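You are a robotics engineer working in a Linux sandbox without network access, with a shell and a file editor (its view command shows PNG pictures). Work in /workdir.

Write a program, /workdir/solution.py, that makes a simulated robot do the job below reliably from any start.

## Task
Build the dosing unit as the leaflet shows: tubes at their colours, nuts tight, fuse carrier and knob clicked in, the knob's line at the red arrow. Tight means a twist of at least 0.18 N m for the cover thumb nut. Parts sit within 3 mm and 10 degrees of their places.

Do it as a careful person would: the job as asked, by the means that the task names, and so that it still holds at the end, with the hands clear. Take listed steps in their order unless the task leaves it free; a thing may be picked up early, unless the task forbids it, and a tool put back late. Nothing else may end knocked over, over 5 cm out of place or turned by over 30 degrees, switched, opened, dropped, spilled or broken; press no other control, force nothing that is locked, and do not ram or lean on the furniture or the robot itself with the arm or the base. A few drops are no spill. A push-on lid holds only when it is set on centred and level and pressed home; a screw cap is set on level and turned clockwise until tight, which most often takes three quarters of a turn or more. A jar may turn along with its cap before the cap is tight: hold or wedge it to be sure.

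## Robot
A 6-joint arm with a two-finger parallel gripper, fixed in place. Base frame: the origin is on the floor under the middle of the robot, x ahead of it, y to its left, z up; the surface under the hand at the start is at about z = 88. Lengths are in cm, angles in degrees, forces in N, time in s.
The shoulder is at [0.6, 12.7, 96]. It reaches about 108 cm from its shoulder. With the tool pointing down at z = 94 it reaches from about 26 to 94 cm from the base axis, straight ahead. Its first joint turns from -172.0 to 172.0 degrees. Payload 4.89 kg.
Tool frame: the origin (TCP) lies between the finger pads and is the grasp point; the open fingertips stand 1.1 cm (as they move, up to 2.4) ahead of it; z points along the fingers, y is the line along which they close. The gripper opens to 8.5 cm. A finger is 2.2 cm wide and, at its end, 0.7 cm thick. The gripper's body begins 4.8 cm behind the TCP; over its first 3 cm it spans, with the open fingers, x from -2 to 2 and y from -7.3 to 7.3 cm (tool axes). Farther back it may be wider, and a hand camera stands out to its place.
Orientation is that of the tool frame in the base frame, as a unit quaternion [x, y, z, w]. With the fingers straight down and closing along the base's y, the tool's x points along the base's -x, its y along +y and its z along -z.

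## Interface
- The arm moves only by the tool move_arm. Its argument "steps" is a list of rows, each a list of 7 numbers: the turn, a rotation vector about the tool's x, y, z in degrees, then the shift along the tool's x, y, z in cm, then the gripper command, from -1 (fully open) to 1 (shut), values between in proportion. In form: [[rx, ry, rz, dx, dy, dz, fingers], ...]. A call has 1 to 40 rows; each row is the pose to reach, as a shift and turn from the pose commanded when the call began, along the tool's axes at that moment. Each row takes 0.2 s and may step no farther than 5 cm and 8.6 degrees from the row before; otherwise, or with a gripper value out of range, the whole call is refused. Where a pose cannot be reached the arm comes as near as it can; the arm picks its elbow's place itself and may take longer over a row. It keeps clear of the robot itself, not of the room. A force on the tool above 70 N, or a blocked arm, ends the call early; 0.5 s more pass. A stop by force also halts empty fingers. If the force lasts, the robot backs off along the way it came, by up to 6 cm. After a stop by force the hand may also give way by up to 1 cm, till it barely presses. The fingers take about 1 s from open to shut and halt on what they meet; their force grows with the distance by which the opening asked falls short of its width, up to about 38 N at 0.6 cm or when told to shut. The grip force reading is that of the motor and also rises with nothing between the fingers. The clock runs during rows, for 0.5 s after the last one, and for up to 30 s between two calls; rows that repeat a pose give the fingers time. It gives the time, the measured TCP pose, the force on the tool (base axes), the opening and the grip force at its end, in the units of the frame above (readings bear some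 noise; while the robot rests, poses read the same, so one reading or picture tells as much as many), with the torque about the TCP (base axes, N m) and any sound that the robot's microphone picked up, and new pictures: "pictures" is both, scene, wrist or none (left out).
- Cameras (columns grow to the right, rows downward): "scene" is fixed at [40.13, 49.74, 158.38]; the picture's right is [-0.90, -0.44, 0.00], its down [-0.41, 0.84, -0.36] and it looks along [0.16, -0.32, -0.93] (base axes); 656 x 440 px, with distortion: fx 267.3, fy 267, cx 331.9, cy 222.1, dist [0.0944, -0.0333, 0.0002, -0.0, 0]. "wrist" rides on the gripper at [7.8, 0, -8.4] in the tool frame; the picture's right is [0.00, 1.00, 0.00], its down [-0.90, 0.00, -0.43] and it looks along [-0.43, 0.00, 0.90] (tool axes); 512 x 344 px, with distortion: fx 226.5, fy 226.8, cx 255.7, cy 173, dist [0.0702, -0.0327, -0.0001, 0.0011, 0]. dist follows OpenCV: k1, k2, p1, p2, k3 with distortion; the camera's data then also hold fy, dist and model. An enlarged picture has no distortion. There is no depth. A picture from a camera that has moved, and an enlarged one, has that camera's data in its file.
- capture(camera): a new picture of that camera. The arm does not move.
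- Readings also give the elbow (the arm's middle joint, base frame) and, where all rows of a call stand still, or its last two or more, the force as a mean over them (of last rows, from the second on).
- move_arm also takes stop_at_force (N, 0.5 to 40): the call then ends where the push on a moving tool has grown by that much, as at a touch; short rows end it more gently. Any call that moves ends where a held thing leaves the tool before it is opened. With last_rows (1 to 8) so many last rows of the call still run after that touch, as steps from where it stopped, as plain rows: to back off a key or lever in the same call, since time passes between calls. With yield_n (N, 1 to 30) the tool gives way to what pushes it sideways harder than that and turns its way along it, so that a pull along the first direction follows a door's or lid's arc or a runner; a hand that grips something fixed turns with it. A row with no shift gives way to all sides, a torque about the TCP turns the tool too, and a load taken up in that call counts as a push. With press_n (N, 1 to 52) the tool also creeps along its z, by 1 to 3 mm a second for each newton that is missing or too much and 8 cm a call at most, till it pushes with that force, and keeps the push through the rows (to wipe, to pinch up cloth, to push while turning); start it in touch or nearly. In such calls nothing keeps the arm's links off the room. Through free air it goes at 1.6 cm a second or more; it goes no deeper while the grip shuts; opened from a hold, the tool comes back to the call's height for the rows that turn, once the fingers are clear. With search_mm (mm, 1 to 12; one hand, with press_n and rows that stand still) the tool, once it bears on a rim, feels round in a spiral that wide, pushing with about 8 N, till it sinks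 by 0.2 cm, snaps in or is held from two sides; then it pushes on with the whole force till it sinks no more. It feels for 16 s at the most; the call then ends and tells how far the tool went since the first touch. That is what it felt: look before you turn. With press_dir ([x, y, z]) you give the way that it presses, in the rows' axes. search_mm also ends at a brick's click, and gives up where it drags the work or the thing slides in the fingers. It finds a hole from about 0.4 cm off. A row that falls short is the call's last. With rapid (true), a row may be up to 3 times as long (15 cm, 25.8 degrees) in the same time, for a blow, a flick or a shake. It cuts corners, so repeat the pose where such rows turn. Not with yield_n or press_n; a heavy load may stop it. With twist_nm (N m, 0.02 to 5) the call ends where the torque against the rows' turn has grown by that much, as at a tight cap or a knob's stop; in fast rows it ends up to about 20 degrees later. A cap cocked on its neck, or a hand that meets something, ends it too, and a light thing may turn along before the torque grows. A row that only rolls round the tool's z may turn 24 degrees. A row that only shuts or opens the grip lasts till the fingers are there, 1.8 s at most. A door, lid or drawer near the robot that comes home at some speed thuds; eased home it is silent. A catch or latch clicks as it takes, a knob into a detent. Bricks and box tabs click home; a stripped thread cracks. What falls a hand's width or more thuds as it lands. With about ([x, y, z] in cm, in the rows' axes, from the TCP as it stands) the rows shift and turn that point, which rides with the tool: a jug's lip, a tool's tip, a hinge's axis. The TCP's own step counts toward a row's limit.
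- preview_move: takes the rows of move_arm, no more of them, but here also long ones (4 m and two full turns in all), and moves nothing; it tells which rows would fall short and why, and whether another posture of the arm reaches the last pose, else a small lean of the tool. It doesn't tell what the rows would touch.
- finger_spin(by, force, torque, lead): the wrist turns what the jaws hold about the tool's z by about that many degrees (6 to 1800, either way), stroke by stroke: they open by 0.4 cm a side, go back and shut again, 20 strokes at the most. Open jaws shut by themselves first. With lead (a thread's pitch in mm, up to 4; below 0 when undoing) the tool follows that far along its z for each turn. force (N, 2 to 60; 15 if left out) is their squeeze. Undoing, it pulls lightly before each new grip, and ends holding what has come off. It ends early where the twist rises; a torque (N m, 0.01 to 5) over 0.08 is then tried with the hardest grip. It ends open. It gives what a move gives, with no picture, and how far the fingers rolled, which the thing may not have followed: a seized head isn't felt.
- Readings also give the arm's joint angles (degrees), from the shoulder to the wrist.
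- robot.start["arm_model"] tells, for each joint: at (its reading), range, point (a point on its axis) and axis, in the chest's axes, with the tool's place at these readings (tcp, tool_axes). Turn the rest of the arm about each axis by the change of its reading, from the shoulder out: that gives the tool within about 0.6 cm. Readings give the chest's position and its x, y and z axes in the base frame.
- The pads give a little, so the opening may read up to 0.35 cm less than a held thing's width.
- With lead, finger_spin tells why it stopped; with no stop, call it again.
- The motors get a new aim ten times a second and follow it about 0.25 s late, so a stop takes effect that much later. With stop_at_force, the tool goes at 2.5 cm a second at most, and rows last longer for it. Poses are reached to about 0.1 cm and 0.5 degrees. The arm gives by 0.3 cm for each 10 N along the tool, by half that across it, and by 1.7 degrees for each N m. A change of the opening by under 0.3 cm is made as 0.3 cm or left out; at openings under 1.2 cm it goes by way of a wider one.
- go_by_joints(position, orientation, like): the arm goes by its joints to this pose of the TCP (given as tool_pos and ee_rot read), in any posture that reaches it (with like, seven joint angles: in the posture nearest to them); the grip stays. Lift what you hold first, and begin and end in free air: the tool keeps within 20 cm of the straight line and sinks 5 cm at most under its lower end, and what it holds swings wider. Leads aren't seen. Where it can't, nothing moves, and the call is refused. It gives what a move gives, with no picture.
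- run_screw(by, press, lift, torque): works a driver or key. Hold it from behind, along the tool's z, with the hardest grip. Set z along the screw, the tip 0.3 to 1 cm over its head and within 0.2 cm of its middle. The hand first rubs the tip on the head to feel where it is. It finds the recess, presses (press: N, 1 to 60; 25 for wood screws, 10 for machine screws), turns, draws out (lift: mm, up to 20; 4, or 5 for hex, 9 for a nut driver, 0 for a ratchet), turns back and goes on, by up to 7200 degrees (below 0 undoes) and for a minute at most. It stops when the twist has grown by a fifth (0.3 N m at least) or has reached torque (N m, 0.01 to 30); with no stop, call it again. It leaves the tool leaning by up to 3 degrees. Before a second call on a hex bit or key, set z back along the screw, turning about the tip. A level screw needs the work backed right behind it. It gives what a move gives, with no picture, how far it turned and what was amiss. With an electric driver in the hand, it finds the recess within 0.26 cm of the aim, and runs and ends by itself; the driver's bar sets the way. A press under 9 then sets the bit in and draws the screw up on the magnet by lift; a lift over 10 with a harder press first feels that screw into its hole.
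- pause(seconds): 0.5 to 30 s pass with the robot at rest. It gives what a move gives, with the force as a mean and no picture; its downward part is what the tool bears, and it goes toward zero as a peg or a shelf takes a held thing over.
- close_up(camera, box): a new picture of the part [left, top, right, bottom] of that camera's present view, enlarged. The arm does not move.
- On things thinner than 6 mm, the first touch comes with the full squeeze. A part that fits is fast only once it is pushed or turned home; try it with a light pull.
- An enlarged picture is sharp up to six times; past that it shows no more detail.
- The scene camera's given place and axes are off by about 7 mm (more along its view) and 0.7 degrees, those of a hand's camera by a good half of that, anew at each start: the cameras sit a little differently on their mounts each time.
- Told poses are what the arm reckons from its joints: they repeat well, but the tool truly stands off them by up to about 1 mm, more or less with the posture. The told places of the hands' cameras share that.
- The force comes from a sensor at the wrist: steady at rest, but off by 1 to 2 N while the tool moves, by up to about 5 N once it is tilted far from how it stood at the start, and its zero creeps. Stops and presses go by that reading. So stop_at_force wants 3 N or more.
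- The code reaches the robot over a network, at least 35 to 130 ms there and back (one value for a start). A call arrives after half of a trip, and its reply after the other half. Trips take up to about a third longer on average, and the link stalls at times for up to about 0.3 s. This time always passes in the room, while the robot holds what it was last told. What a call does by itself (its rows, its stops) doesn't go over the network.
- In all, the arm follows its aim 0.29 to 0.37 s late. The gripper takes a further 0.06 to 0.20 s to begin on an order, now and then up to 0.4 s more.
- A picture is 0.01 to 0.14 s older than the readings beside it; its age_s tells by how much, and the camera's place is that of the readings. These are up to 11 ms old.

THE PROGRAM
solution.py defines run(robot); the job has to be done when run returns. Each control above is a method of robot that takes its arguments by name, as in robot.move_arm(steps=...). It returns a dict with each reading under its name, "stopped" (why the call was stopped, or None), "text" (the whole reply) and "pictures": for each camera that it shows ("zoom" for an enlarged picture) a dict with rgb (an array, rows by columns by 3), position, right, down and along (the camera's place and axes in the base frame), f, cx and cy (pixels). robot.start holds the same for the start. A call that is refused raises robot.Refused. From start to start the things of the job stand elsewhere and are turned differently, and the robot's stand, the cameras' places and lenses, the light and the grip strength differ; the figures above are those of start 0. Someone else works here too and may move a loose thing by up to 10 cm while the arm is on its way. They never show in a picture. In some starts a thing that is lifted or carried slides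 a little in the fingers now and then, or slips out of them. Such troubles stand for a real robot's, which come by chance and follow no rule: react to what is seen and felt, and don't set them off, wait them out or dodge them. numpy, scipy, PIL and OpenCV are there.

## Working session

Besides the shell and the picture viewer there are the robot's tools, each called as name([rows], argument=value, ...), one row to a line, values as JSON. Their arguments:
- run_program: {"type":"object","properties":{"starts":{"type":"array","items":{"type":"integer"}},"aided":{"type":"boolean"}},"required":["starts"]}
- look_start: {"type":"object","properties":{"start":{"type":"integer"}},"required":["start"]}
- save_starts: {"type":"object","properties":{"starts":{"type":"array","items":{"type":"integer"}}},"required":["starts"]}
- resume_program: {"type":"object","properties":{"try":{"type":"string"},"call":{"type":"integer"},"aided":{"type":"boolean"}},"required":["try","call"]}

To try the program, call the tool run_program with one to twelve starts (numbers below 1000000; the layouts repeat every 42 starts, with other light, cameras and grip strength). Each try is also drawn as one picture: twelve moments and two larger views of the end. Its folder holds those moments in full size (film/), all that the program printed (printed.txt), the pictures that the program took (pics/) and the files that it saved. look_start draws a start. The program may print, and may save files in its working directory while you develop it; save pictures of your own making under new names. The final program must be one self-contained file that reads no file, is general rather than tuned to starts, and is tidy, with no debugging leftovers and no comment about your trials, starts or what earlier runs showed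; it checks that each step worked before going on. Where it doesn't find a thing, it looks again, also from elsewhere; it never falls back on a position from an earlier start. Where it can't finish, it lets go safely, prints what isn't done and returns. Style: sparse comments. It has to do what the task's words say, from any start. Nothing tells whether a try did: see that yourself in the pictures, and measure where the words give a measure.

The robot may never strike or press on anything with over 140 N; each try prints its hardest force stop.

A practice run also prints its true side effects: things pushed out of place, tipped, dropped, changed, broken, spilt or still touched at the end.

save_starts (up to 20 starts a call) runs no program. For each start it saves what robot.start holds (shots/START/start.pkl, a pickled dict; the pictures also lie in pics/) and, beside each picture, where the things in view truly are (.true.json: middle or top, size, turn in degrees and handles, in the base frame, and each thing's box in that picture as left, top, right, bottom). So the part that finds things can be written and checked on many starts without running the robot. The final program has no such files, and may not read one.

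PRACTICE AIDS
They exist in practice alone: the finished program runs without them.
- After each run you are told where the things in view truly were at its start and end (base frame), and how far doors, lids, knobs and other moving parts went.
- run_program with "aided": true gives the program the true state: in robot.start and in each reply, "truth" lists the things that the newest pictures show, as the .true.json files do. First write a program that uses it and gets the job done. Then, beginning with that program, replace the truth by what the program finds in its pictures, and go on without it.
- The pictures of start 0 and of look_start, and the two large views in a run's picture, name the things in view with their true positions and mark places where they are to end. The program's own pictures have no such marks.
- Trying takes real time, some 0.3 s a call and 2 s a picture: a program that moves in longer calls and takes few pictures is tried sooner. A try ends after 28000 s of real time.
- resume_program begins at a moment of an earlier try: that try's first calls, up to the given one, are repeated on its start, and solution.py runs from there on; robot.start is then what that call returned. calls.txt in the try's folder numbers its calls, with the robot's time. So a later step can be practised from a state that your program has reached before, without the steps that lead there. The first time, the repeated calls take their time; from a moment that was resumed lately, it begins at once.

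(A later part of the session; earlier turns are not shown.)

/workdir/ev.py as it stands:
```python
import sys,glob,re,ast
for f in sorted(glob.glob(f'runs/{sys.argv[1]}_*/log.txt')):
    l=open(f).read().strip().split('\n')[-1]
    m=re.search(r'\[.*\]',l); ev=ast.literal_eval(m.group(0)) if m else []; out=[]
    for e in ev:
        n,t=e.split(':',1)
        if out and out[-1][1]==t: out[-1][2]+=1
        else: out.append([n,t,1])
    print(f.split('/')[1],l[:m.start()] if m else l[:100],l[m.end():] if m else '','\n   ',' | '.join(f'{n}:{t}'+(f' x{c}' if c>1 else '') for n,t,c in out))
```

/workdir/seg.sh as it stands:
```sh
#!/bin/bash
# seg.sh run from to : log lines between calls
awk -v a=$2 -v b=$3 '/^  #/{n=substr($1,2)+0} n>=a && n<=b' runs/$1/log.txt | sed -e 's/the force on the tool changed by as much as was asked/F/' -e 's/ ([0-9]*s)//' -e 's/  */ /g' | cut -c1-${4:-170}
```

run_program(starts=[277,260,271,282,253,266], aided=true)

```text
start 277: the program ran to its end; ended at 848 s after 458 calls; force stops 0; side effects: none; picture: runs/026_start277/film.png
truly, at the start (base frame, cm): pump rotor middle [40.5, -62.6, 90.2], turned 155.0 degrees; pump roller middle [14.7, -48.5, 88.8], turned 48.0 degrees; pump roller middle [45.3, -67.5, 90.0], turned -41.0 degrees; detergent tube cartridge middle [66.5, -43.8, 90.0], turned 135.0 degrees; pump cover middle [4.2, -76.0, 90.0], turned -45.0 degrees; pump rotor middle [50.1, -61.6, 90.2], turned 133.0 degrees; pump roller middle [47.3, -55.8, 90.0], turned 139.0 degrees; pump roller middle [52.8, -55.0, 90.0], turned 22.0 degrees; softener tube cartridge middle [39.3, -26.2, 88.8], turned -139.0 degrees; pump cover middle [11.4, -83.3, 90.0], turned -45.0 degrees; pump rotor middle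 [33.5, -69.9, 90.2], turned 133.0 degrees; pump roller middle [58.0, -52.1, 90.0], turned -106.0 degrees; pump roller middle [46.8, -43.3, 90.0], turned -113.0 degrees; bleach tube cartridge middle [58.7, -36.0, 90.0], turned 135.0 degrees; pump cover middle [18.4, -92.8, 90.0], turned -41.0 degrees; cover thumb nut middle [18.9, -76.6, 89.9], turned -135.0 degrees
truly, at the end (base frame, cm): pump rotor middle [23.9, -66.0, 95.1], turned 45.0 degrees; pump roller middle [30.9, -56.4, 95.3], turned 59.0 degrees; pump roller middle [22.6, -64.7, 95.3], turned -85.0 degrees; detergent tube cartridge middle [39.4, -48.2, 95.6], turned -135.0 degrees; pump cover middle [32.7, -58.1, 97.4], turned -135.0 degrees; pump rotor middle [40.5, -49.3, 95.1], turned 44.0 degrees; pump roller middle [39.2, -48.0, 95.3], turned 137.0 degrees; pump roller middle [41.7, -50.6, 95.3], turned 16.0 degrees; softener tube cartridge middle [31.1, -56.5, 95.6], turned -134.0 degrees; pump cover middle [41.0, -49.8, 97.4], turned -135.0 degrees; pump rotor middle [32.1, -57.6, 95.1], turned 45.0 degrees; pump roller middle [33.4, -58.9, 95.3], turned -131.0 degrees; pump roller middle [25.1, -67.3, 95.3], turned 156.0 degrees; bleach tube cartridge middle [22.7, -64.8, 95.6], turned -135.0 degrees; pump cover middle [24.3, -66.5, 97.4], turned -135.0 degrees; cover thumb nut middle [35.4, -60.8, 98.2], turned -112.0 degrees
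                                                                                                                                                                                                                                                                                                                                                                                                                                                                                                                                                                                                                                                                                                                                                                                                                                                                                                                                                                                                                                                                                                                                                                                                                                                                                                                                                                                                                                                                                                                                                                                                                                                                                                                                                                                                                                                                                                                                                                                                                                                                                                                                                                                                                                                                                                                                                                                                                                                                                                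                                                                                          DONE 20 6

start 260: the program ran to its end; ended at 1232 s after 610 calls; force stops 0; side effects: none; picture: runs/026_start260/film.png
truly, at the start (base frame, cm): pump rotor middle [51.9, 74.4, 90.2], turned -58.0 degrees; pump roller middle [39.8, 42.9, 88.8], turned -101.0 degrees; pump roller middle [61.4, 61.0, 90.0], turned 18.0 degrees; detergent tube cartridge middle [40.2, 84.2, 90.0], turned -135.0 degrees; pump cover middle [63.1, 17.0, 89.5], turned -155.0 degrees; pump rotor middle [59.6, 66.4, 90.2], turned 138.0 degrees; pump roller middle [49.2, 69.3, 90.0], turned -8.0 degrees; pump roller middle [53.0, 63.5, 90.0], turned -30.0 degrees; softener tube cartridge middle [21.5, 58.5, 88.8], turned 37.0 degrees; pump cover middle [83.9, 24.1, 90.0], turned -50.0 degrees; pump rotor middle [69.6, 48.2, 90.2], turned -42.0 degrees; pump roller middle [45.3, 78.1, 90.0], turned 9.0 degrees; pump roller middle [44.9, 70.5, 90.0], turned -55.0 degrees; bleach tube cartridge middle [32.5, 76.4, 90.0], turned -135.0 degrees; pump cover middle [91.8, 39.8, 89.9], turned 59.0 degrees; cover thumb nut middle [73.0, 36.6, 89.9], turned -45.0 degrees
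truly, at the end (base frame, cm): pump rotor middle [45.7, 58.2, 95.1], turned -46.0 degrees; pump roller middle [47.0, 59.4, 95.3], turned -101.0 degrees; pump roller middle [44.4, 56.9, 95.3], turned 169.0 degrees; detergent tube cartridge middle [44.7, 57.1, 95.6], turned -45.0 degrees; pump cover middle [54.6, 50.4, 97.4], turned -45.0 degrees; pump rotor middle [62.4, 41.5, 95.1], turned 135.0 degrees; pump roller middle [52.8, 48.6, 95.3], turned -32.0 degrees; pump roller middle [61.1, 40.2, 95.3], turned -51.0 degrees; softener tube cartridge middle [52.9, 48.7, 95.6], turned -45.0 degrees; pump cover middle [46.2, 58.7, 97.4], turned -45.0 degrees; pump rotor middle [54.1, 49.8, 95.1], turned -45.0 degrees; pump roller middle [55.3, 51.1, 95.3], turned -7.0 degrees; pump roller middle [63.7, 42.7, 95.3], turned -68.0 degrees; bleach tube cartridge middle [61.3, 40.4, 95.6], turned -45.0 degrees; pump cover middle [63.0, 42.0, 97.4], turned -45.0 degrees; cover thumb nut middle [65.7, 44.7, 98.2], turned -40.0 degrees
                                                                                                                                                                                                                                                                                                                                                                                                                                                                                                                                                                                                                                                                                                                                                                                                                                                                                                                                                                                                                                                                                                                                                                                                                                                                                                                                                                                                            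                                                                                                                                                                                                                                                                                                                                                                                                                                                                                                                                                                                                                                                                                                                                                                                                                                                                                                                                                                                                                                                                                                                                                                             DONE 20 10

start 271: the program ran to its end; ended at 918 s after 504 calls; force stops 0; side effects: none; picture: runs/026_start271/film.png
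truly, at the start (base frame, cm): pump rotor middle [73.5, 20.0, 90.2], turned 28.0 degrees; pump roller middle [56.8, 18.9, 88.8], turned -110.0 degrees; pump roller middle [77.9, 22.9, 90.0], turned 93.0 degrees; detergent tube cartridge middle [88.0, 31.1, 90.0], turned -180.0 degrees; pump cover middle [56.9, -30.9, 89.5], turned 88.0 degrees; pump rotor middle [88.6, -0.5, 90.2], turned -127.0 degrees; pump roller middle [81.8, -0.5, 90.0], turned 42.0 degrees; pump roller middle [89.5, 22.8, 90.0], turned 115.0 degrees; softener tube cartridge middle [66.0, 31.1, 90.0], turned -180.0 degrees; pump cover middle [77.0, -35.8, 90.0], turned 0.0 degrees; pump rotor middle [83.5, -14.7, 90.2], turned 140.0 degrees; pump roller middle [87.1, 16.4, 90.0], turned -106.0 degrees; pump roller middle [82.1, 12.2, 90.0], turned 120.0 degrees; bleach tube cartridge middle [77.0, 31.1, 90.0], turned -180.0 degrees; pump cover middle [90.6, -37.4, 90.0], turned 104.0 degrees; cover thumb nut middle [77.5, -25.8, 89.9], turned -90.0 degrees
truly, at the end (base frame, cm): pump rotor middle [73.5, -14.8, 95.1], turned -90.0 degrees; pump roller middle [71.7, 8.9, 95.3], turned 96.0 degrees; pump roller middle [75.3, -14.8, 95.3], turned 75.0 degrees; detergent tube cartridge middle [72.0, 8.8, 95.6], turned -90.0 degrees; pump cover middle [74.2, -3.0, 97.4], turned -90.0 degrees; pump rotor middle [73.5, 8.9, 95.1], turned -91.0 degrees; pump roller middle [71.7, -14.8, 95.3], turned 42.0 degrees; pump roller middle [71.7, -3.0, 95.3], turned 102.0 degrees; softener tube cartridge middle [72.0, -2.9, 95.6], turned -90.0 degrees; pump cover middle [74.2, 8.8, 97.4], turned -90.0 degrees; pump rotor middle [73.5, -3.0, 95.1], turned 90.0 degrees; pump roller middle [75.3, -3.0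, 95.3], turned -110.0 degrees; pump roller middle [75.3, 8.8, 95.3], turned 116.0 degrees; bleach tube cartridge middle [71.9, -14.8, 95.6], turned -90.0 degrees; pump cover middle [74.2, -14.8, 97.4], turned -90.0 degrees; cover thumb nut middle [78.0, -3.0, 98.2], turned -67.0 degrees
                                                                                                                                                                                                                                                                                                                                                                                                                                                                                                                                                                                                                                                                                                                                                                                                                                                                                                                                                                                                                                                                                                                                                                                                                                                                                                                                                                                                                                                                                                                                                                                                                                                                                                                                                                                                                                                                                                                                                                                                                                                                                                                                                                                               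                                                                                                                                                                                                                                                                                                                                                                                           DONE 20 8

start 282: the program ran to its end; ended at 834 s after 465 calls; force stops 0; side effects: none; picture: runs/026_start282/film.png
truly, at the start (base frame, cm): pump rotor middle [69.6, -55.5, 90.2], turned -65.0 degrees; pump roller middle [52.2, -26.0, 88.8], turned 13.0 degrees; pump roller middle [65.9, -40.0, 90.0], turned 122.0 degrees; detergent tube cartridge middle [84.2, -40.3, 90.0], turned 135.0 degrees; pump cover middle [12.7, -76.2, 89.8], turned 120.0 degrees; pump rotor middle [63.6, -59.3, 90.2], turned -145.0 degrees; pump roller middle [70.0, -37.9, 90.0], turned -142.0 degrees; pump roller middle [68.2, -43.5, 90.0], turned -150.0 degrees; softener tube cartridge middle [68.6, -24.7, 90.0], turned 135.0 degrees; pump cover middle [29.1, -79.8, 90.0], turned -45.0 degrees; pump rotor middle [49.4, -69.0, 90.2], turned -45.0 degrees; pump roller middle [67.9, -50.8, 90.0], turned 172.0 degrees; pump roller middle [74.4, -48.0, 90.0], turned -36.0 degrees; bleach tube cartridge middle [76.4, -32.5, 90.0], turned 135.0 degrees; pump cover middle [34.2, -92.7, 90.0], turned -118.0 degrees; cover thumb nut middle [34.6, -71.3, 89.9], turned 47.0 degrees
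truly, at the end (base frame, cm): pump rotor middle [49.8, -54.1, 95.1], turned -135.0 degrees; pump roller middle [59.4, -47.0, 95.3], turned -1.0 degrees; pump roller middle [40.2, -61.2, 95.3], turned 75.0 degrees; detergent tube cartridge middle [57.1, -44.6, 95.6], turned -135.0 degrees; pump cover middle [41.9, -63.0, 97.4], turned -135.0 degrees; pump rotor middle [58.2, -45.7, 95.1], turned -135.0 degrees; pump roller middle [48.5, -52.8, 95.3], turned -157.0 degrees; pump roller middle [42.8, -63.7, 95.3], turned 135.0 degrees; softener tube cartridge middle [48.7, -53.0, 95.6], turned -135.0 degrees; pump cover middle [58.7, -46.2, 97.4], turned -135.0 degrees; pump rotor middle [41.5, -62.4, 95.1], turned 45.0 degrees; pump roller middle [56.9, -44.5, 95.3], turned 169.0 degrees; pump roller middle [51.1, -55.4, 95.3], turned -53.0 degrees; bleach tube cartridge middle [40.4, -61.4, 95.6], turned -135.0 degrees; pump cover middle [50.3, -54.6, 97.4], turned -135.0 degrees; cover thumb nut middle [53.0, -57.3, 98.2], turned 68.0 degrees
                                                                                                                                                                                                                                                                                                                                                                                                                                                                                                                                                                                                                                                                                                                                                                                                                                                                                                                                                                                                                                                                                                                                                                                                                                                                                                                                                                                       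                                                                                                                                                                                                                                                                                                                                                                                                                                                                                                                                                                                                                                                                                                                                                                                                                                                                                                                                                                                                                                                                                                                                                                                                   DONE 20 2

start 253: the program ran to its end; ended at 995 s after 542 calls; force stops 0; side effects: none; picture: runs/026_start253/film.png
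truly, at the start (base frame, cm): pump rotor middle [41.4, 76.7, 90.2], turned 25.0 degrees; pump roller middle [17.5, 66.7, 90.0], turned -45.0 degrees; pump roller middle [38.0, 74.4, 90.0], turned 16.0 degrees; detergent tube cartridge middle [26.1, 91.3, 90.0], turned -135.0 degrees; pump cover middle [57.6, 19.1, 89.7], turned 12.0 degrees; pump rotor middle [47.4, 70.7, 90.2], turned 55.0 degrees; pump roller middle [25.4, 79.4, 90.0], turned 48.0 degrees; pump roller middle [31.1, 80.5, 90.0], turned 144.0 degrees; softener tube cartridge middle [10.5, 75.7, 90.0], turned -135.0 degrees; pump cover middle [68.7, 29.2, 90.0], turned 149.0 degrees; pump rotor middle [60.6, 59.0, 90.2], turned 31.0 degrees; pump roller middle [45.3, 66.4, 90.0], turned -131.0 degrees; pump roller middle [35.9, 78.4, 90.0], turned 102.0 degrees; bleach tube cartridge middle [18.3, 83.5, 90.0], turned -135.0 degrees; pump cover middle [75.5, 46.6, 90.0], turned -18.0 degrees; cover thumb nut middle [58.9, 43.6, 89.9], turned -45.0 degrees
truly, at the end (base frame, cm): pump rotor middle [31.6, 65.2, 95.1], turned -45.0 degrees; pump roller middle [49.5, 49.8, 95.3], turned -47.0 degrees; detergent tube cartridge middle [30.5, 64.2, 95.6], turned -45.0 degrees; pump cover middle [48.8, 49.1, 97.4], turned -45.0 degrees; pump rotor middle [39.9, 56.9, 95.1], turned 134.0 degrees; pump roller middle [41.2, 58.2, 95.3], turned 34.0 degrees; pump roller middle [38.6, 55.7, 95.3], turned 129.0 degrees; softener tube cartridge middle [38.9, 55.8, 95.6], turned -45.0 degrees; pump cover middle [40.5, 57.4, 97.4], turned -44.0 degrees; pump rotor middle [48.3, 48.6, 95.1], turned -45.0 degrees; pump roller middle [32.8, 66.5, 95.3], turned -113.0 degrees; pump roller middle [30.3, 64.0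, 95.3], turned 100.0 degrees; bleach tube cartridge middle [47.2, 47.5, 95.6], turned -45.0 degrees; pump cover middle [32.1, 65.7, 97.4], turned -45.0 degrees; cover thumb nut middle [34.8, 68.5, 98.2], turned -21.0 degrees; cover thumb nut middle [43.2, 60.1, 98.2], turned 178.0 degrees
                                                                                                                                                                                                                                                                                                                                                                                                                                                                                                                                                                                                                                                                                                                                                                                                                                                                                                                                                                                                                                                                                                                                                                                                                                                                                                                                                                                                                                                                                                                                                                                                                                                                                                                                                                                                                                                                                                                                                                                                                                                                                                                                                                                             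                                                                                                                                                                                                                                                                                                                                                                                             DONE 20 7

start 266: the program ran to its end; ended at 1377 s after 757 calls; force stops 0; side effects: none; picture: runs/026_start266/film.png
truly, at the start (base frame, cm): pump rotor middle [69.6, -54.4, 90.2], turned 32.0 degrees; pump roller middle [52.2, -31.5, 88.8], turned 34.0 degrees; pump roller middle [61.7, -64.6, 90.0], turned 144.0 degrees; detergent tube cartridge middle [80.7, -43.8, 90.0], turned 135.0 degrees; pump cover middle [11.9, -74.0, 89.9], turned 121.0 degrees; pump rotor middle [57.5, -68.7, 90.2], turned -56.0 degrees; pump roller middle [73.5, -48.0, 90.0], turned -160.0 degrees; pump roller middle [59.3, -60.3, 90.0], turned 62.0 degrees; softener tube cartridge middle [60.4, -19.2, 88.8], turned 116.0 degrees; pump cover middle [25.6, -83.3, 90.0], turned -45.0 degrees; pump rotor middle [53.4, -75.1, 90.2], turned 165.0 degrees; pump roller middle [66.5, -61.2, 90.0], turned 25.0 degrees; pump roller middle [66.7, -41.8, 90.0], turned -108.0 degrees; bleach tube cartridge middle [72.9, -36.0, 90.0], turned 135.0 degrees; pump cover middle [32.9, -90.6, 90.0], turned -45.0 degrees; cover thumb nut middle [30.9, -74.3, 89.9], turned -46.0 degrees
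truly, at the end (base frame, cm): pump rotor middle [54.6, -49.3, 95.1], turned 45.0 degrees; pump roller middle [36.7, -64.7, 95.3], turned 36.0 degrees; pump roller middle [39.2, -67.3, 95.3], turned 79.0 degrees; detergent tube cartridge middle [53.5, -48.2, 95.6], turned -135.0 degrees; pump cover middle [46.8, -58.1, 97.4], turned -136.0 degrees; pump rotor middle [46.3, -57.6, 95.1], turned -135.0 degrees; pump roller middle [47.6, -58.9, 95.3], turned -172.0 degrees; pump roller middle [55.9, -50.5, 95.3], turned 65.0 degrees; softener tube cartridge middle [45.2, -56.6, 95.6], turned -135.0 degrees; pump cover middle [55.2, -49.7, 97.4], turned -135.0 degrees; pump rotor middle [37.9, -66.0, 95.1], turned -136.0 degrees; pump roller middle [53.3, -48.0, 95.3], turned 22.0 degrees; pump roller middle [45.0, -56.4, 95.3], turned -120.0 degrees; bleach tube cartridge middle [36.8, -64.9, 95.6], turned -135.0 degrees; pump cover middle [38.5, -66.5, 97.4], turned -135.0 degrees; cover thumb nut middle [49.5, -60.9, 98.2], turned -32.0 degrees
                                                                                                                                                                                                                                                                                                                                                                                                                                                                                                                                                                                                                                                                                                                                                                                                                                                                                                                                                                                                                                                                                                                                                                                                                                                                                                                                                                                       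                                                                                                                                                                                                                                                                                                                                                                                                                                                                                                                                                                                                                                                                                                                                                                                                                                                                                                                                                                                                                                                                                                                                                                                                  DONE 20 13
```

```bash
cd /workdir && python3 ev.py 026
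```

```text
026_start253 END DONE 20   real 1844 cpu 143 
    255:cover: it left the fingers | 353:GUTTER | 354:nut: TESTDROP | 413:knob: TESTDROP | 469:ORIGIN | 511:fuse: it did not go on | 520:FOLLOWED left 0.04/0.07
026_start260 END DONE 20   real 1943 cpu 278 
    79:rotor: TESTDROP | 129:rotor: the fingers did not close on it | 149:rotor: it left the fingers | 160:rotor: it is no longer there | 246:roller: it left the fingers | 324:blue tube: the fingers did not close on it | 354:pink tube: TESTDROP | 433:cover: TESTDROP | 466:cover slid 0.5/-5 | 479:cover: TESTDROP
026_start266 END DONE 20   real 2201 cpu 280 
    74:rotor: it is no longer there | 138:roller: TESTDROP | 334:roller slid 0.4/4 | 354:roller: it did not go on | 419:yellow tube: TESTDROP | 489:cover: TESTDROP | 520:nut: TESTDROP | 597:knob: TESTDROP | 607:knob: it is no longer there x2 | 677:fuse: it is no longer there | 692:fuse: TESTDROP | 730:fuse: it is no longer there
026_start271 END DONE 20   real 1616 cpu 133 
    229:blue tube: TESTDROP | 260:pink tube slid 0.4/1 | 312:cover: TESTDROP | 334:cover slid 0.3/-2 | 413:knob: TESTDROP | 422:knob: it is no longer there | 439:knob slid 0.0/10 | 441:knob slid 0.0/-9
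026_start277 END DONE 20   real 1455 cpu 94 
    54:: the arm was stopped on its way | 272:cover: TESTDROP | 368:knob slid 0.8/-1 | 384:fuse: it is no longer there | 414:GUTTER | 415:fuse: TESTDROP
026_start282 END DONE 20   real 1490 cpu 134 
    267:cover: TESTDROP x2
```

```bash
cd /workdir && ./seg.sh 026_start277 44 58 260 | grep -v examine; echo; ./seg.sh 026_start260 79 165 190 | grep -v -e "^examine" -e "^glance" -e "^anyhow" | head -70
```

```text
 #45 t45 steps=8 [-20.28 29.96 11.98] y0 l0 j-9 F[-0.6, -1.3, 0.2] M0.01 w8.52 g0.1 
glance 46 ['pink tube', 'fuse', 'cover', 'nut', 'roller']
 #49 t50 steps=11 [-20.35 -0.03 11.93] y0 l0 j-47 F[0.8, -0.1, -0.8] M0.0 w8.52 g0.1 
glance 50 ['fuse', 'cover', 'nut', 'roller']
 #54 t55 steps=11 [-20.35 -26.75 11.9 ] y0 l0 j-64 F[-0.3, 0.2, 0.2] M0.01 w8.52 g0.1 out of reach, approached as far as the arm can: row 10 (row 10: the arm would meet the robot's body; short by 3.3 cm and 0.0 degrees)
MISHAP 54 the arm was stopped on its way
glance 55 ['cover', 'nut']
===== rotor [ 0. 11.8 0.06] call 57 real 97 cpu 21
plan 1.4 w1.6 [15.49 9.9 -3.46] yaw88 lean0 tip [-0. 0. 0.5] -> [ 0. 11.8 0.06] yaw180.0 tilt0.0
 #58 t63 steps=17 [15.62 9.86 7.27] y88 l0 j-108 F[-1.1, 0.1, -0.1] M0.0 w4.63 g0.2 

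 #79 t82 steps=8 [-0.1 11.78 9.06] y0 l0 j-0 F[-0.1, 0.4, -0.5] M-0.02 w3.04 g0.1 heard: thud | TEST left the tool
MISHAP 79 it left the fingers
 #80 t84 steps=3 [-0.07 11.78 9.06] y0 l0 j-0 F[-0.4, 0.6, -0.4] M-0.01 w3.65 g0.1 
 #81 t85 steps=2 [-0.01 11.83 12.01] y0 l0 j-0 F[-0.4, 0.0, -0.9] M-0.02 w3.65 g0.0 
 #82 t88 steps=7 [-6.89 -0.03 15.02] y-0 l0 j-11 F[-0.5, 0.4, -0.6] M-0.01 w8.51 g0.1 
follow 83 [ 0. 0. 0. -0. 0. 0.] left [ 0. 0. 0. -0. 0. 0.]
 #84 t92 steps=7 [-0.05 11.8 11.98] y-0 l0 j-0 F[-0.1, 0.0, -0.3] M-0.02 w8.51 g0.2 
 #87 t98 steps=2 [ 0.03 9.96 12. ] y-0 l0 j-2 F[-0.6, 0.7, -0.4] M0.01 w8.51 g0.0 
 #90 t104 steps=7 [13.24 11.77 11.94] y-0 l0 j-0 F[-0.4, 0.4, -0.5] M-0.03 w8.51 g0.0 
plan 1.0 w1.6 [15.84 18.89 -3.45] yaw-13 lean0 tip [-0. 0. 0.5] -> [ 0. 11.8 0.06] yaw180.0 tilt0.0
 #93 t110 steps=7 [15.85 18.95 2.11] y-13 l0 j17 F[0.1, 0.1, -0.6] M-0.01 w4.64 g0.1 
plan 1.0 w1.6 [15.84 18.9 -3.45] yaw-13 lean0 tip [-0. 0. 0.5] -> [ 0. 11.8 0.06] yaw180.0 tilt0.0
 #95 t112 steps=4 stop_a=10 [15.86 18.94 2.1 ] y-13 l0 j17 F[-0.2, 0.3, -0.6] M0.0 w2.64 g0.1 
 #96 t114 steps=1 stop_a=8 [15.83 18.94 -1.96] y-13 l0 j17 F[-0.2, 0.6, 0.0] M0.03 w2.64 g0.1 
 #97 t116 steps=3 [15.83 18.94 -1.95] y-13 l0 j18 F[-0.2, 1.1, 0.1] M0.01 w1.57 g34.7 
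 #98 t117 steps=3 [15.85 18.95 2.16] y-13 l0 j18 F[-0.6, 0.3, -0.9] M-0.03 w1.57 g35.3 
 #99 t120 steps=9 [-0.04 11.83 9.16] y-0 l0 j-0 F[-0.5, 0.7, -0.5] M-0.02 w1.57 g34.6 
 #100 t122 steps=2 stop_a=10 [-0.04 11.83 6.74] y-0 l0 j-0 F[-0.7, 0.2, 0.5] M0.01 w1.57 g34.8 
hold 101 rotor [ 0. 0.04 0. 0.04 -0.34 -0.09] 0.86
unit [-0.03 0.01 0.01] 0.89
 #102 t123 steps=1 [-0. 11.74 6.74] y-0 l1 j-0 F[-1.0, 0.3, -0.3] M0.01 w1.57 g34.5 
 #103 t127 steps=15 stop_a=6 [ 0.05 11.78 2.98] y-0 l1 j-0 F[-0.5, 0.7, 0.2] M-0.01 w1.57 g34.9 stopped in row 15: F
lowered 0.06
 #104 t128 steps=3 [ 0.05 11.78 2.98] y-0 l1 j-0 F[-0.7, 0.5, 0.0] M-0.02 w2.16 g0.0 
 #105 t130 steps=3 [ 0.04 11.78 6.95] y-0 l1 j-0 F[-0.6, 0.2, -1.0] M0.03 w2.16 g0.1 
 #106 t132 steps=1 [ 0.05 11.77 6.95] y-0 l1 j-0 F[-0.6, 0.5, -0.9] M0.02 w8.51 g0.0 
unit [-0.03 -0. 0. ] 0.92
seated 107 rotor [-0.03 0.01 0.1 0.01 -0.09 -0.05] 0.87
===== rotor [0. 0. 0.06] call 107 real 230 cpu 46
plan 1.6 w1.6 [ 9.83 -12.13 -3.45] yaw3 lean10 tip [ 0.12 -0. 0.66] -> [0. 0. 0.06] yaw180.0 tilt0.0
 #108 t135 steps=10 [ 10.12 -12.15 8.37] y3 l10 j-19 F[-0.7, 0.6, -0.6] M0.02 w4.64 g0.0 
 #109 t138 steps=3 stop_a=10 [ 10.11 -12.1 2.3 ] y3 l10 j-19 F[-0.2, 0.9, 0.3] M0.01 w4.64 g0.0 
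plan 1.6 w1.6 [ 9.82 -12.11 -3.46] yaw3 lean10 tip [-0.12 0. 0.66] -> [0. 0. 0.06] yaw0.0 tilt0.0
 #111 t140 steps=4 stop_a=10 [ 10.1 -12.1 2.3] y3 l10 j-19 F[-0.1, 0.9, 0.4] M0.02 w2.64 g0.1 
 #112 t142 steps=1 stop_a=8 [ 10.09 -12.11 -1.72] y3 l10 j-19 F[0.0, 1.0, 0.1] M0.01 w2.64 g0.0 
 #113 t144 steps=3 [ 10.09 -12.11 -1.71] y3 l10 j-19 F[-0.1, 0.4, 0.5] M0.01 w1.57 g35.0 
 #114 t146 steps=3 [ 10.1 -12.09 2.2 ] y3 l10 j-19 F[-0.7, 0.9, -0.8] M0.0 w1.57 g34.7 
 #115 t148 steps=9 [ 0.22 -0.02 9.21] y0 l10 j-9 F[0.2, 0.8, -0.2] M0.0 w1.57 g35.0 
 #116 t150 steps=2 stop_a=10 [ 0.23 -0.04 6.95] y0 l10 j-9 F[0.0, 0.9, 0.1] M0.01 w1.57 g35.1 
hold 117 rotor [-0.03 -0.03 -0. -0.01 -0.38 -0.03] 0.87
unit [ 0.02 -0. -0. ] 0.92
 #118 t152 steps=1 [0.31 0.01 6.93] y0 l10 j-9 F[0.0, 0.3, -0.1] M0.01 w1.57 g34.9 
 #119 t155 steps=15 stop_a=6 [ 0.32 -0. 3.17] y0 l10 j-9 F[-0.6, 1.0, 0.0] M0.03 w1.57 g35.4 stopped in row 15: F
lowered 0.01
 #120 t157 steps=3 [ 0.32 -0. 3.17] y0 l10 j-9 F[-0.6, 0.7, -0.4] M0.02 w2.16 g0.0 
 #121 t158 steps=3 [0.26 0.01 7.19] y0 l10 j-9 F[-0.3, 0.6, -0.5] M-0.02 w2.16 g0.1 
 #122 t160 steps=1 [0.26 0.01 7.18] y0 l10 j-9 F[-0.2, 0.7, -0.8] M-0.03 w8.51 g0.1 
unit [ 0.01 -0. 0. ] 0.96
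seated 123 rotor [ 0.03 -0.02 0.06 -0.07 -0.29 -0.08] 0.89
===== rotor [ 0. -11.8 0.06] call 123 real 278 cpu 48
plan 44.4 w3.8874726287752757 [ 8.92 7.74 -4.07] yaw-45 lean10 tip [ 0.6 -0.28 1.09] -> [-3.17 27.34 -3.96] yaw97.0 tilt90.3
 #124 t174 steps=10 [9.75 7.67 7.8 ] y-45 l10 j39 F[-0.1, -0.1, -0.3] M-0.02 w4.93 g0.2 
 #125 t178 steps=3 stop_a=10 [9.77 7.63 1.87] y-45 l10 j39 F[-0.3, 1.0, -0.3] M0.01 w4.93 g0.1 
plan 44.3 w3.8783273642195177 [ 8.95 7.77 -4.04] yaw-45 lean10 tip [-0.6 0.27 1.09] -> [-3.16 27.34 -3.96] yaw96.9 tilt90.3
 #127 t194 steps=4 stop_a=10 [9.85 7.7 1.87] y-45 l10 j39 F[-0.3, 0.7, -0.4] M-0.02 w4.93 g0.1 
 #128 t196 steps=1 stop_a=8 [ 9.87 7.71 -2.07] y-45 l10 j39 F[-0.7, 0.3, 0.5] M0.0 w4.93 g0.1 
 #129 t198 steps=3 [ 9.88 7.7 -2.07] y-45 l10 j39 F[-0.7, 0.8, 0.8] M0.01 w2.0 g34.6 
MISHAP 129 the fingers did not close on it
 #130 t200 steps=3 [ 9.88 7.7 -2.06] y-45 l10 j39 F[-0.8, 0.3, 0.5] M-0.01 w2.59 g0.0 
 #131 t201 steps=3 [9.84 7.73 1.93] y-45 l10 j39 F[-0.5, 0.7, -1.3] M0.01 w2.59 g0.1 
 #132 t204 steps=11 [-7.04 -0.06 14.97] y-0 l0 j-11 F[-0.6, 0.6, -0.1] M0.0 w8.51 g0.1 
follow 133 [ 0. 0. 0. -0. 0. 0.] left [ 0. 0. 0. -0. 0. 0.]
 #134 t209 steps=8 [ 8.86 7.75 11.93] y-0 l0 j-3 F[-0.4, 0.6, -0.7] M0.0 w8.51 g0.1 
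plan 48.7 w4.738621915363268 [ 8.71 8.63 -4.51] yaw-165 lean10 tip [ 0.32 -0.1 1.16] -> [-19.87 0.65 -4.68] yaw30.0 tilt105.5
 #137 t230 steps=27 [8.94 9.08 6.66] y-165 l10 j164 F[-0.4, 1.1, 0.4] M0.04 w7.71 g0.2 
 #138 t233 steps=3 stop_a=10 [8.98 9.07 1.72] y-165 l10 j164 F[-1.2, 1.6, 0.5] M0.05 w7.71 g0.1 
plan 31.9 w4.8 [ 8.51 8.51 -4.05] yaw-135 lean18 tip [ 0. -0.16 0.02] -> [-20.05 12.95 -5.17] yaw45.0 tilt90.0
 #140 t244 steps=10 [9.45 9.73 6.72] y-135 l18 j138 F[-0.7, 1.9, 0.6] M0.02 w6.24 g0.1 
 #141 t247 steps=3 stop_a=10 [9.96 9.87 1.8 ] y-135 l18 j138 F[-1.1, 1.9, 0.5] M0.02 w6.24 g0.1 
plan 31.8 w4.8 [ 8.49 8.51 -4.06] yaw-135 lean19 tip [ 0. -0.16 0.02] -> [-20.05 12.95 -5.17] yaw45.0 tilt90.0
```

```bash
cd /workdir && ./seg.sh 026_start260 316 342 190 | head -50; echo; ./seg.sh 026_start266 326 372 170 | grep -v -e "^glance" | head -80
```

```text
 #316 t632 steps=1 [ -1.71 -11.76 7.56] y-180 l2 j160 F[-0.3, 1.3, -0.5] M0.01 w8.51 g0.1 
unit [ 0. -0.01 -0. ] 0.84
seated 317 roller [-0. -0.02 0.12 0.11 -0.06 -2.61] 0.92
===== blue tube [ 0. 11.8 0.8] call 317 real 1068 cpu 195
plan 2.1 w1.4 [14.53 37.68 -3.61] yaw-180 lean10 tip [-5.14 0.1 0.66] -> [ 0. 11.8 0.8] yaw0.0 tilt0.0
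 #318 t641 steps=35 [ 8.66 19.84 7.29] y50 l5 j-45 F[-0.5, 0.1, -0.4] M0.0 w6.43 g0.0 
 #319 t646 steps=19 [13.39 37.11 7.19] y180 l10 j-163 F[0.6, 0.2, -0.4] M0.03 w6.43 g0.1 
 #320 t649 steps=3 stop_a=10 [14.31 37.63 2.2 ] y180 l10 j-163 F[0.6, 0.9, 0.0] M0.02 w6.43 g0.0 
examine 321 blue tube [14.5 37.7 -3.6] [14.53 32.52 -4.73] yaw-90.1 tilt0.4 0.94
plan 2.1 w1.4 [14.53 37.67 -3.52] yaw180 lean10 tip [-5.14 0.1 0.66] -> [ 0. 11.8 0.8] yaw0.0 tilt0.0
 #322 t651 steps=4 stop_a=10 [14.32 37.62 2.27] y180 l10 j-163 F[0.5, 0.4, -1.0] M0.03 w2.43 g0.1 
 #323 t653 steps=1 stop_a=8 [14.29 37.6 -1.66] y180 l10 j-163 F[0.1, 0.5, 0.2] M0.01 w2.43 g0.0 
 #324 t655 steps=3 [14.29 37.6 -1.66] y180 l10 j-163 F[0.2, 0.6, -0.4] M0.01 w0.0 g25.8 
MISHAP 324 the fingers did not close on it
 #325 t656 steps=3 [14.29 37.6 -1.66] y180 l10 j-163 F[0.1, 0.5, -0.1] M0.0 w0.61 g0.1 
 #326 t658 steps=3 [14.32 37.58 2.31] y180 l10 j-163 F[0.1, 0.3, -0.7] M0.0 w0.61 g0.0 
 #327 t665 steps=29 [-6.88 -0. 15.1 ] y0 l0 j-11 F[-0.4, 0.4, -0.4] M-0.01 w8.51 g0.0 
follow 328 [ 0. 0. 0. -0. 0. 0.] left [ 0. 0. 0. -0. 0. 0.]
 #329 t671 steps=13 [ 6.41 33.95 12.03] y0 l0 j16 F[-0.3, 0.3, -0.7] M0.01 w8.51 g0.0 
glance 330 ['blue tube']
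examine 331 blue tube [11.2 28.7 -3.6] [11.87 23.33 -4.92] yaw-87.7 tilt0.6 0.92
plan 1.1 w1.4 [11.65 28.48 -3.75] yaw2 lean1 tip [-5.14 0. 0.65] -> [ 0. 11.8 0.8] yaw0.0 tilt0.0
 #332 t674 steps=7 [11.61 28.45 2.13] y2 l0 j9 F[-0.5, 0.9, -0.7] M0.04 w6.43 g0.1 
examine 333 blue tube [11.7 28.5 -3.7] [11.8 23.37 -4.82] yaw-87.8 tilt0.8 0.93
plan 1.1 w1.4 [11.59 28.52 -3.65] yaw2 lean1 tip [-5.14 0. 0.65] -> [ 0. 11.8 0.8] yaw0.0 tilt0.0
 #334 t677 steps=4 stop_a=10 [11.6 28.53 2.24] y2 l1 j9 F[0.0, 0.5, -0.5] M0.02 w2.43 g0.0 
 #335 t679 steps=1 stop_a=8 [11.59 28.55 -1.78] y2 l1 j9 F[0.0, 0.4, -0.2] M0.0 w2.43 g0.1 
 #336 t681 steps=3 [11.59 28.55 -1.78] y2 l1 j9 F[0.2, 0.4, -0.2] M0.0 w1.41 g35.3 
 #337 t682 steps=3 [11.6 28.53 2.19] y2 l1 j9 F[-0.3, 0.1, -1.1] M-0.01 w1.41 g34.8 
 #338 t686 steps=16 [-5.12 11.81 8.22] y90 l0 j-91 F[-0.1, 0.9, -1.4] M0.0 w1.41 g35.1 
 #339 t688 steps=2 stop_a=10 [-5.12 11.79 6.66] y90 l0 j-91 F[-0.8, 0.6, -0.5] M0.02 w1.41 g35.1 
hold 340 blue tube [-0.02 0.01 -0.09 -0.16 0.83 0.24] 0.9
unit [0.04 0.02 0. ] 0.81
 #341 t689 steps=1 [-5.15 11.76 6.61] y90 l1 j-91 F[-0.4, 0.7, -1.0] M0.01 w1.41 g34.5 
 #342 t693 steps=12 stop_a=6 [-5.08 11.76 3.8 ] y90 l1 j-91 F[-0.4, 0.4, -0.4] M0.02 w1.41 g35.0 stopped in row 12: F
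lowered 0.02

 #327 t500 steps=5 stop_a=10 [-20.98 -0.01 1.03] y-62 l0 j32 F[0.1, -0.5, -0.2] M0.0 w2.75 g0.0 
 #328 t502 steps=1 stop_a=8 [-21. -0.01 -2.96] y-62 l0 j32 F[0.2, 0.0, 0.5] M0.0 w2.75 g0.0 
 #329 t504 steps=3 [-20.99 -0.01 -2.96] y-62 l0 j32 F[0.2, -0.3, 0.4] M0.0 w1.81 g38.4 
 #330 t505 steps=1 stop_a=6 [-21. -0.02 -2.74] y-62 l0 j32 F[0.0, -0.1, -0.1] M0.01 w1.81 g38.4 
 #331 t506 steps=3 [-20.92 0.03 1.13] y-62 l0 j32 F[0.1, 0.1, -0.6] M-0.01 w1.81 g38.8 
 #332 t510 steps=13 [ 1.81 -11.86 8.15] y0 l0 j-29 F[0.0, 0.1, -0.1] M0.0 w1.81 g38.8 
 #333 t512 steps=2 stop_a=10 [ 1.79 -11.85 5.86] y-0 l0 j-29 F[-0.2, -0.4, 0.0] M0.02 w1.81 g38.4 
hold 334 roller [-0.21 0.02 0.31 0.04 3.51 -1.3 ] 0.74
 #335 t513 steps=2 [ 1.42 -11.79 6.16] y-1 l4 j-29 F[0.1, -0.6, 0.1] M0.0 w1.81 g38.9 
hold 336 roller [-0.06 -0.01 0. 0.11 0.13 -0.32] 0.78
unit [ 0.02 -0.01 -0.01] 0.9
 #337 t514 steps=1 [ 1.42 -11.8 6.14] y-1 l4 j-28 F[-0.2, -0.2, 0.1] M-0.01 w1.81 g38.6 
 #338 t516 steps=11 stop_a=6 [ 1.47 -11.81 5.18] y-1 l4 j-28 F[-0.3, -0.2, 1.0] M0.01 w1.81 g38.7 stopped in row 7: F
lowered 1.43
 #339 t517 steps=1 [ 1.28 -11.79 6.07] y-2 l3 j-28 F[-0.2, -0.1, -0.3] M-0.01 w1.81 g38.2 
 #340 t518 steps=2 [ 1.3 -11.79 6.18] y-2 l3 j-28 F[-0.1, -0.1, -0.6] M-0.01 w1.81 g39.0 
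hold 341 roller [ 0.03 0.01 -0. -0.06 -0.09 -1.11] 0.73
unit [ 0.01 -0.01 -0.01] 0.88
 #342 t520 steps=1 [ 1.38 -11.88 6.19] y-2 l3 j-27 F[0.2, -0.1, -0.2] M-0.01 w1.81 g38.4 
 #343 t522 steps=11 stop_a=8 [ 1.37 -11.88 5.15] y-3 l4 j-27 F[-0.4, 0.1, 1.1] M0.0 w1.81 g39.3 stopped in row 7: F
lowered 1.4
 #344 t523 steps=2 [ 1.45 -11.8 6.13] y-3 l3 j-27 F[-0.2, 0.1, -0.4] M-0.01 w1.81 g38.9 
 #345 t524 steps=2 [ 1.42 -11.79 6.12] y-3 l4 j-27 F[-0.3, 0.1, -0.4] M-0.02 w1.81 g38.7 
hold 346 roller [ 0.01 0.01 0. -0.11 0.18 -1.2 ] 0.75
unit [ 0.01 0.01 -0.01] 0.82
 #347 t526 steps=1 [ 1.42 -11.79 6.12] y-3 l4 j-26 F[0.0, 0.0, -0.3] M-0.03 w1.81 g39.1 
 #348 t528 steps=11 stop_a=10 [ 1.47 -11.8 5.14] y-3 l4 j-26 F[0.0, 0.4, 0.4] M0.0 w1.81 g39.0 stopped in row 8: F
lowered 1.39
 #349 t529 steps=2 [ 1.3 -11.75 6.17] y-4 l4 j-26 F[-0.1, -0.3, -0.5] M-0.02 w1.81 g38.7 
 #350 t530 steps=2 [ 1.31 -11.75 6.16] y-4 l4 j-26 F[-0.3, -0.2, -0.4] M-0.02 w1.81 g39.2 
hold 351 roller [ 0. 0. 0.01 0.08 1.31 -0.87] 0.77
unit [ 0.01 0.03 -0.01] 0.81
 #352 t532 steps=1 [ 1.29 -11.73 6.14] y-5 l5 j-25 F[0.0, 0.0, -0.1] M0.0 w1.81 g38.5 
 #353 t534 steps=11 stop_a=12 [ 1.35 -11.75 5.08] y-5 l5 j-25 F[0.0, -0.1, 0.1] M0.0 w1.81 g38.7 stopped in row 8: F
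lowered 1.34
 #354 t535 steps=2 [ 1.27 -11.82 6.11] y-5 l5 j-25 F[0.2, 0.0, -0.6] M-0.01 w1.81 g38.6 
MISHAP 354 it did not go on
 #355 t542 steps=29 [-20.58 0.05 8.81] y175 l5 j156 F[0.1, -0.3, -0.3] M-0.01 w1.81 g39.0 
 #356 t547 steps=4 stop_a=10 [-20.53 0.06 -1.2 ] y175 l5 j156 F[-0.2, 0.0, 0.1] M0.01 w1.81 g38.1 
hold 357 roller [-0.16 -0.01 0.01 -0.39 1.49 0.66] 0.59
 #358 t548 steps=1 [-20.39 0.02 -1.19] y176 l6 j156 F[-0.3, 0.0, 0.0] M0.0 w1.81 g38.8 
 #359 t550 steps=7 stop_a=4 [-20.34 -0.02 -3. ] y176 l6 j156 F[-0.1, 0.2, 1.7] M0.01 w1.81 g38.2 
lowered -0.29
 #360 t551 steps=3 [-20.33 -0.01 -3.1 ] y176 l6 j156 F[-0.1, -0.1, 0.1] M0.0 w2.36 g0.1 
 #361 t553 steps=3 [-20.36 0. 0.89] y176 l6 j156 F[-0.2, 0.2, -0.6] M-0.01 w2.36 g0.1 
 #362 t560 steps=29 [-6.94 -0.05 14.94] y-0 l0 j-23 F[-0.4, 0.3, -0.4] M-0.01 w8.47 g0.1 
follow 363 [-0. 0. 0. 0. 0. -0.] left [-0. 0. 0. 0. 0. -0.]
plan 1.6 w1.78 [-21. 0. -4.79] yaw-0 lean0 tip [-0. 0. 0.69] -> [ 1.8 -11.79 0.41] yaw60.0 tilt0.0
 #364 t565 steps=8 [-21. -0.02 1.03] y-0 l0 j-30 F[-0.1, -0.1, 0.0] M0.0 w4.81 g0.1 
examine 365 roller [-21. 0. -4.8] [-20.51 -0.01 -6.02] yaw-179.9 tilt0.0 0.93
plan 1.6 w1.78 [-20.51 -0.01 -4.78] yaw0 lean0 tip [-0. 0. 0.69] -> [ 1.8 -11.79 0.41] yaw0.0 tilt0.0
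 #366 t568 steps=4 stop_a=10 [-20.48 -0.01 1.04] y-0 l0 j-29 F[-0.2, 0.3, -0.3] M-0.01 w2.79 g0.1 
 #367 t570 steps=1 stop_a=8 [-20.48 0.01 -2.92] y-0 l0 j-29 F[0.0, -0.1, -0.1] M0.0 w2.79 g0.0 
 #368 t572 steps=3 [-20.48 0.01 -2.92] y-0 l0 j-29 F[-0.4, -0.3, 0.2] M0.0 w1.77 g37.7 
 #369 t573 steps=1 stop_a=6 [-20.49 0.01 -2.72] y0 l0 j-30 F[0.1, -0.2, -0.3] M0.0 w1.77 g39.3 
 #370 t574 steps=3 [-20.51 -0.01 1.06] y-0 l0 j-29 F[0.1, 0.0, -0.6] M-0.03 w1.77 g38.7 
 #371 t581 steps=29 [ 1.78 -11.8 8.05] y-180 l0 j151 F[-0.2, 0.4, -0.2] M-0.01 w1.77 g38.8 
 #372 t582 steps=2 stop_a=10 [ 1.78 -11.8 5.91] y180 l0 j151 F[-0.2, 0.2, 0.1] M0.0 w1.77 g38.7 
hold 373 roller [-0.05 -0.01 0. -0.02 2.44 0.44] 0.52
unit [-0.04 -0. -0.01] 0.88
```

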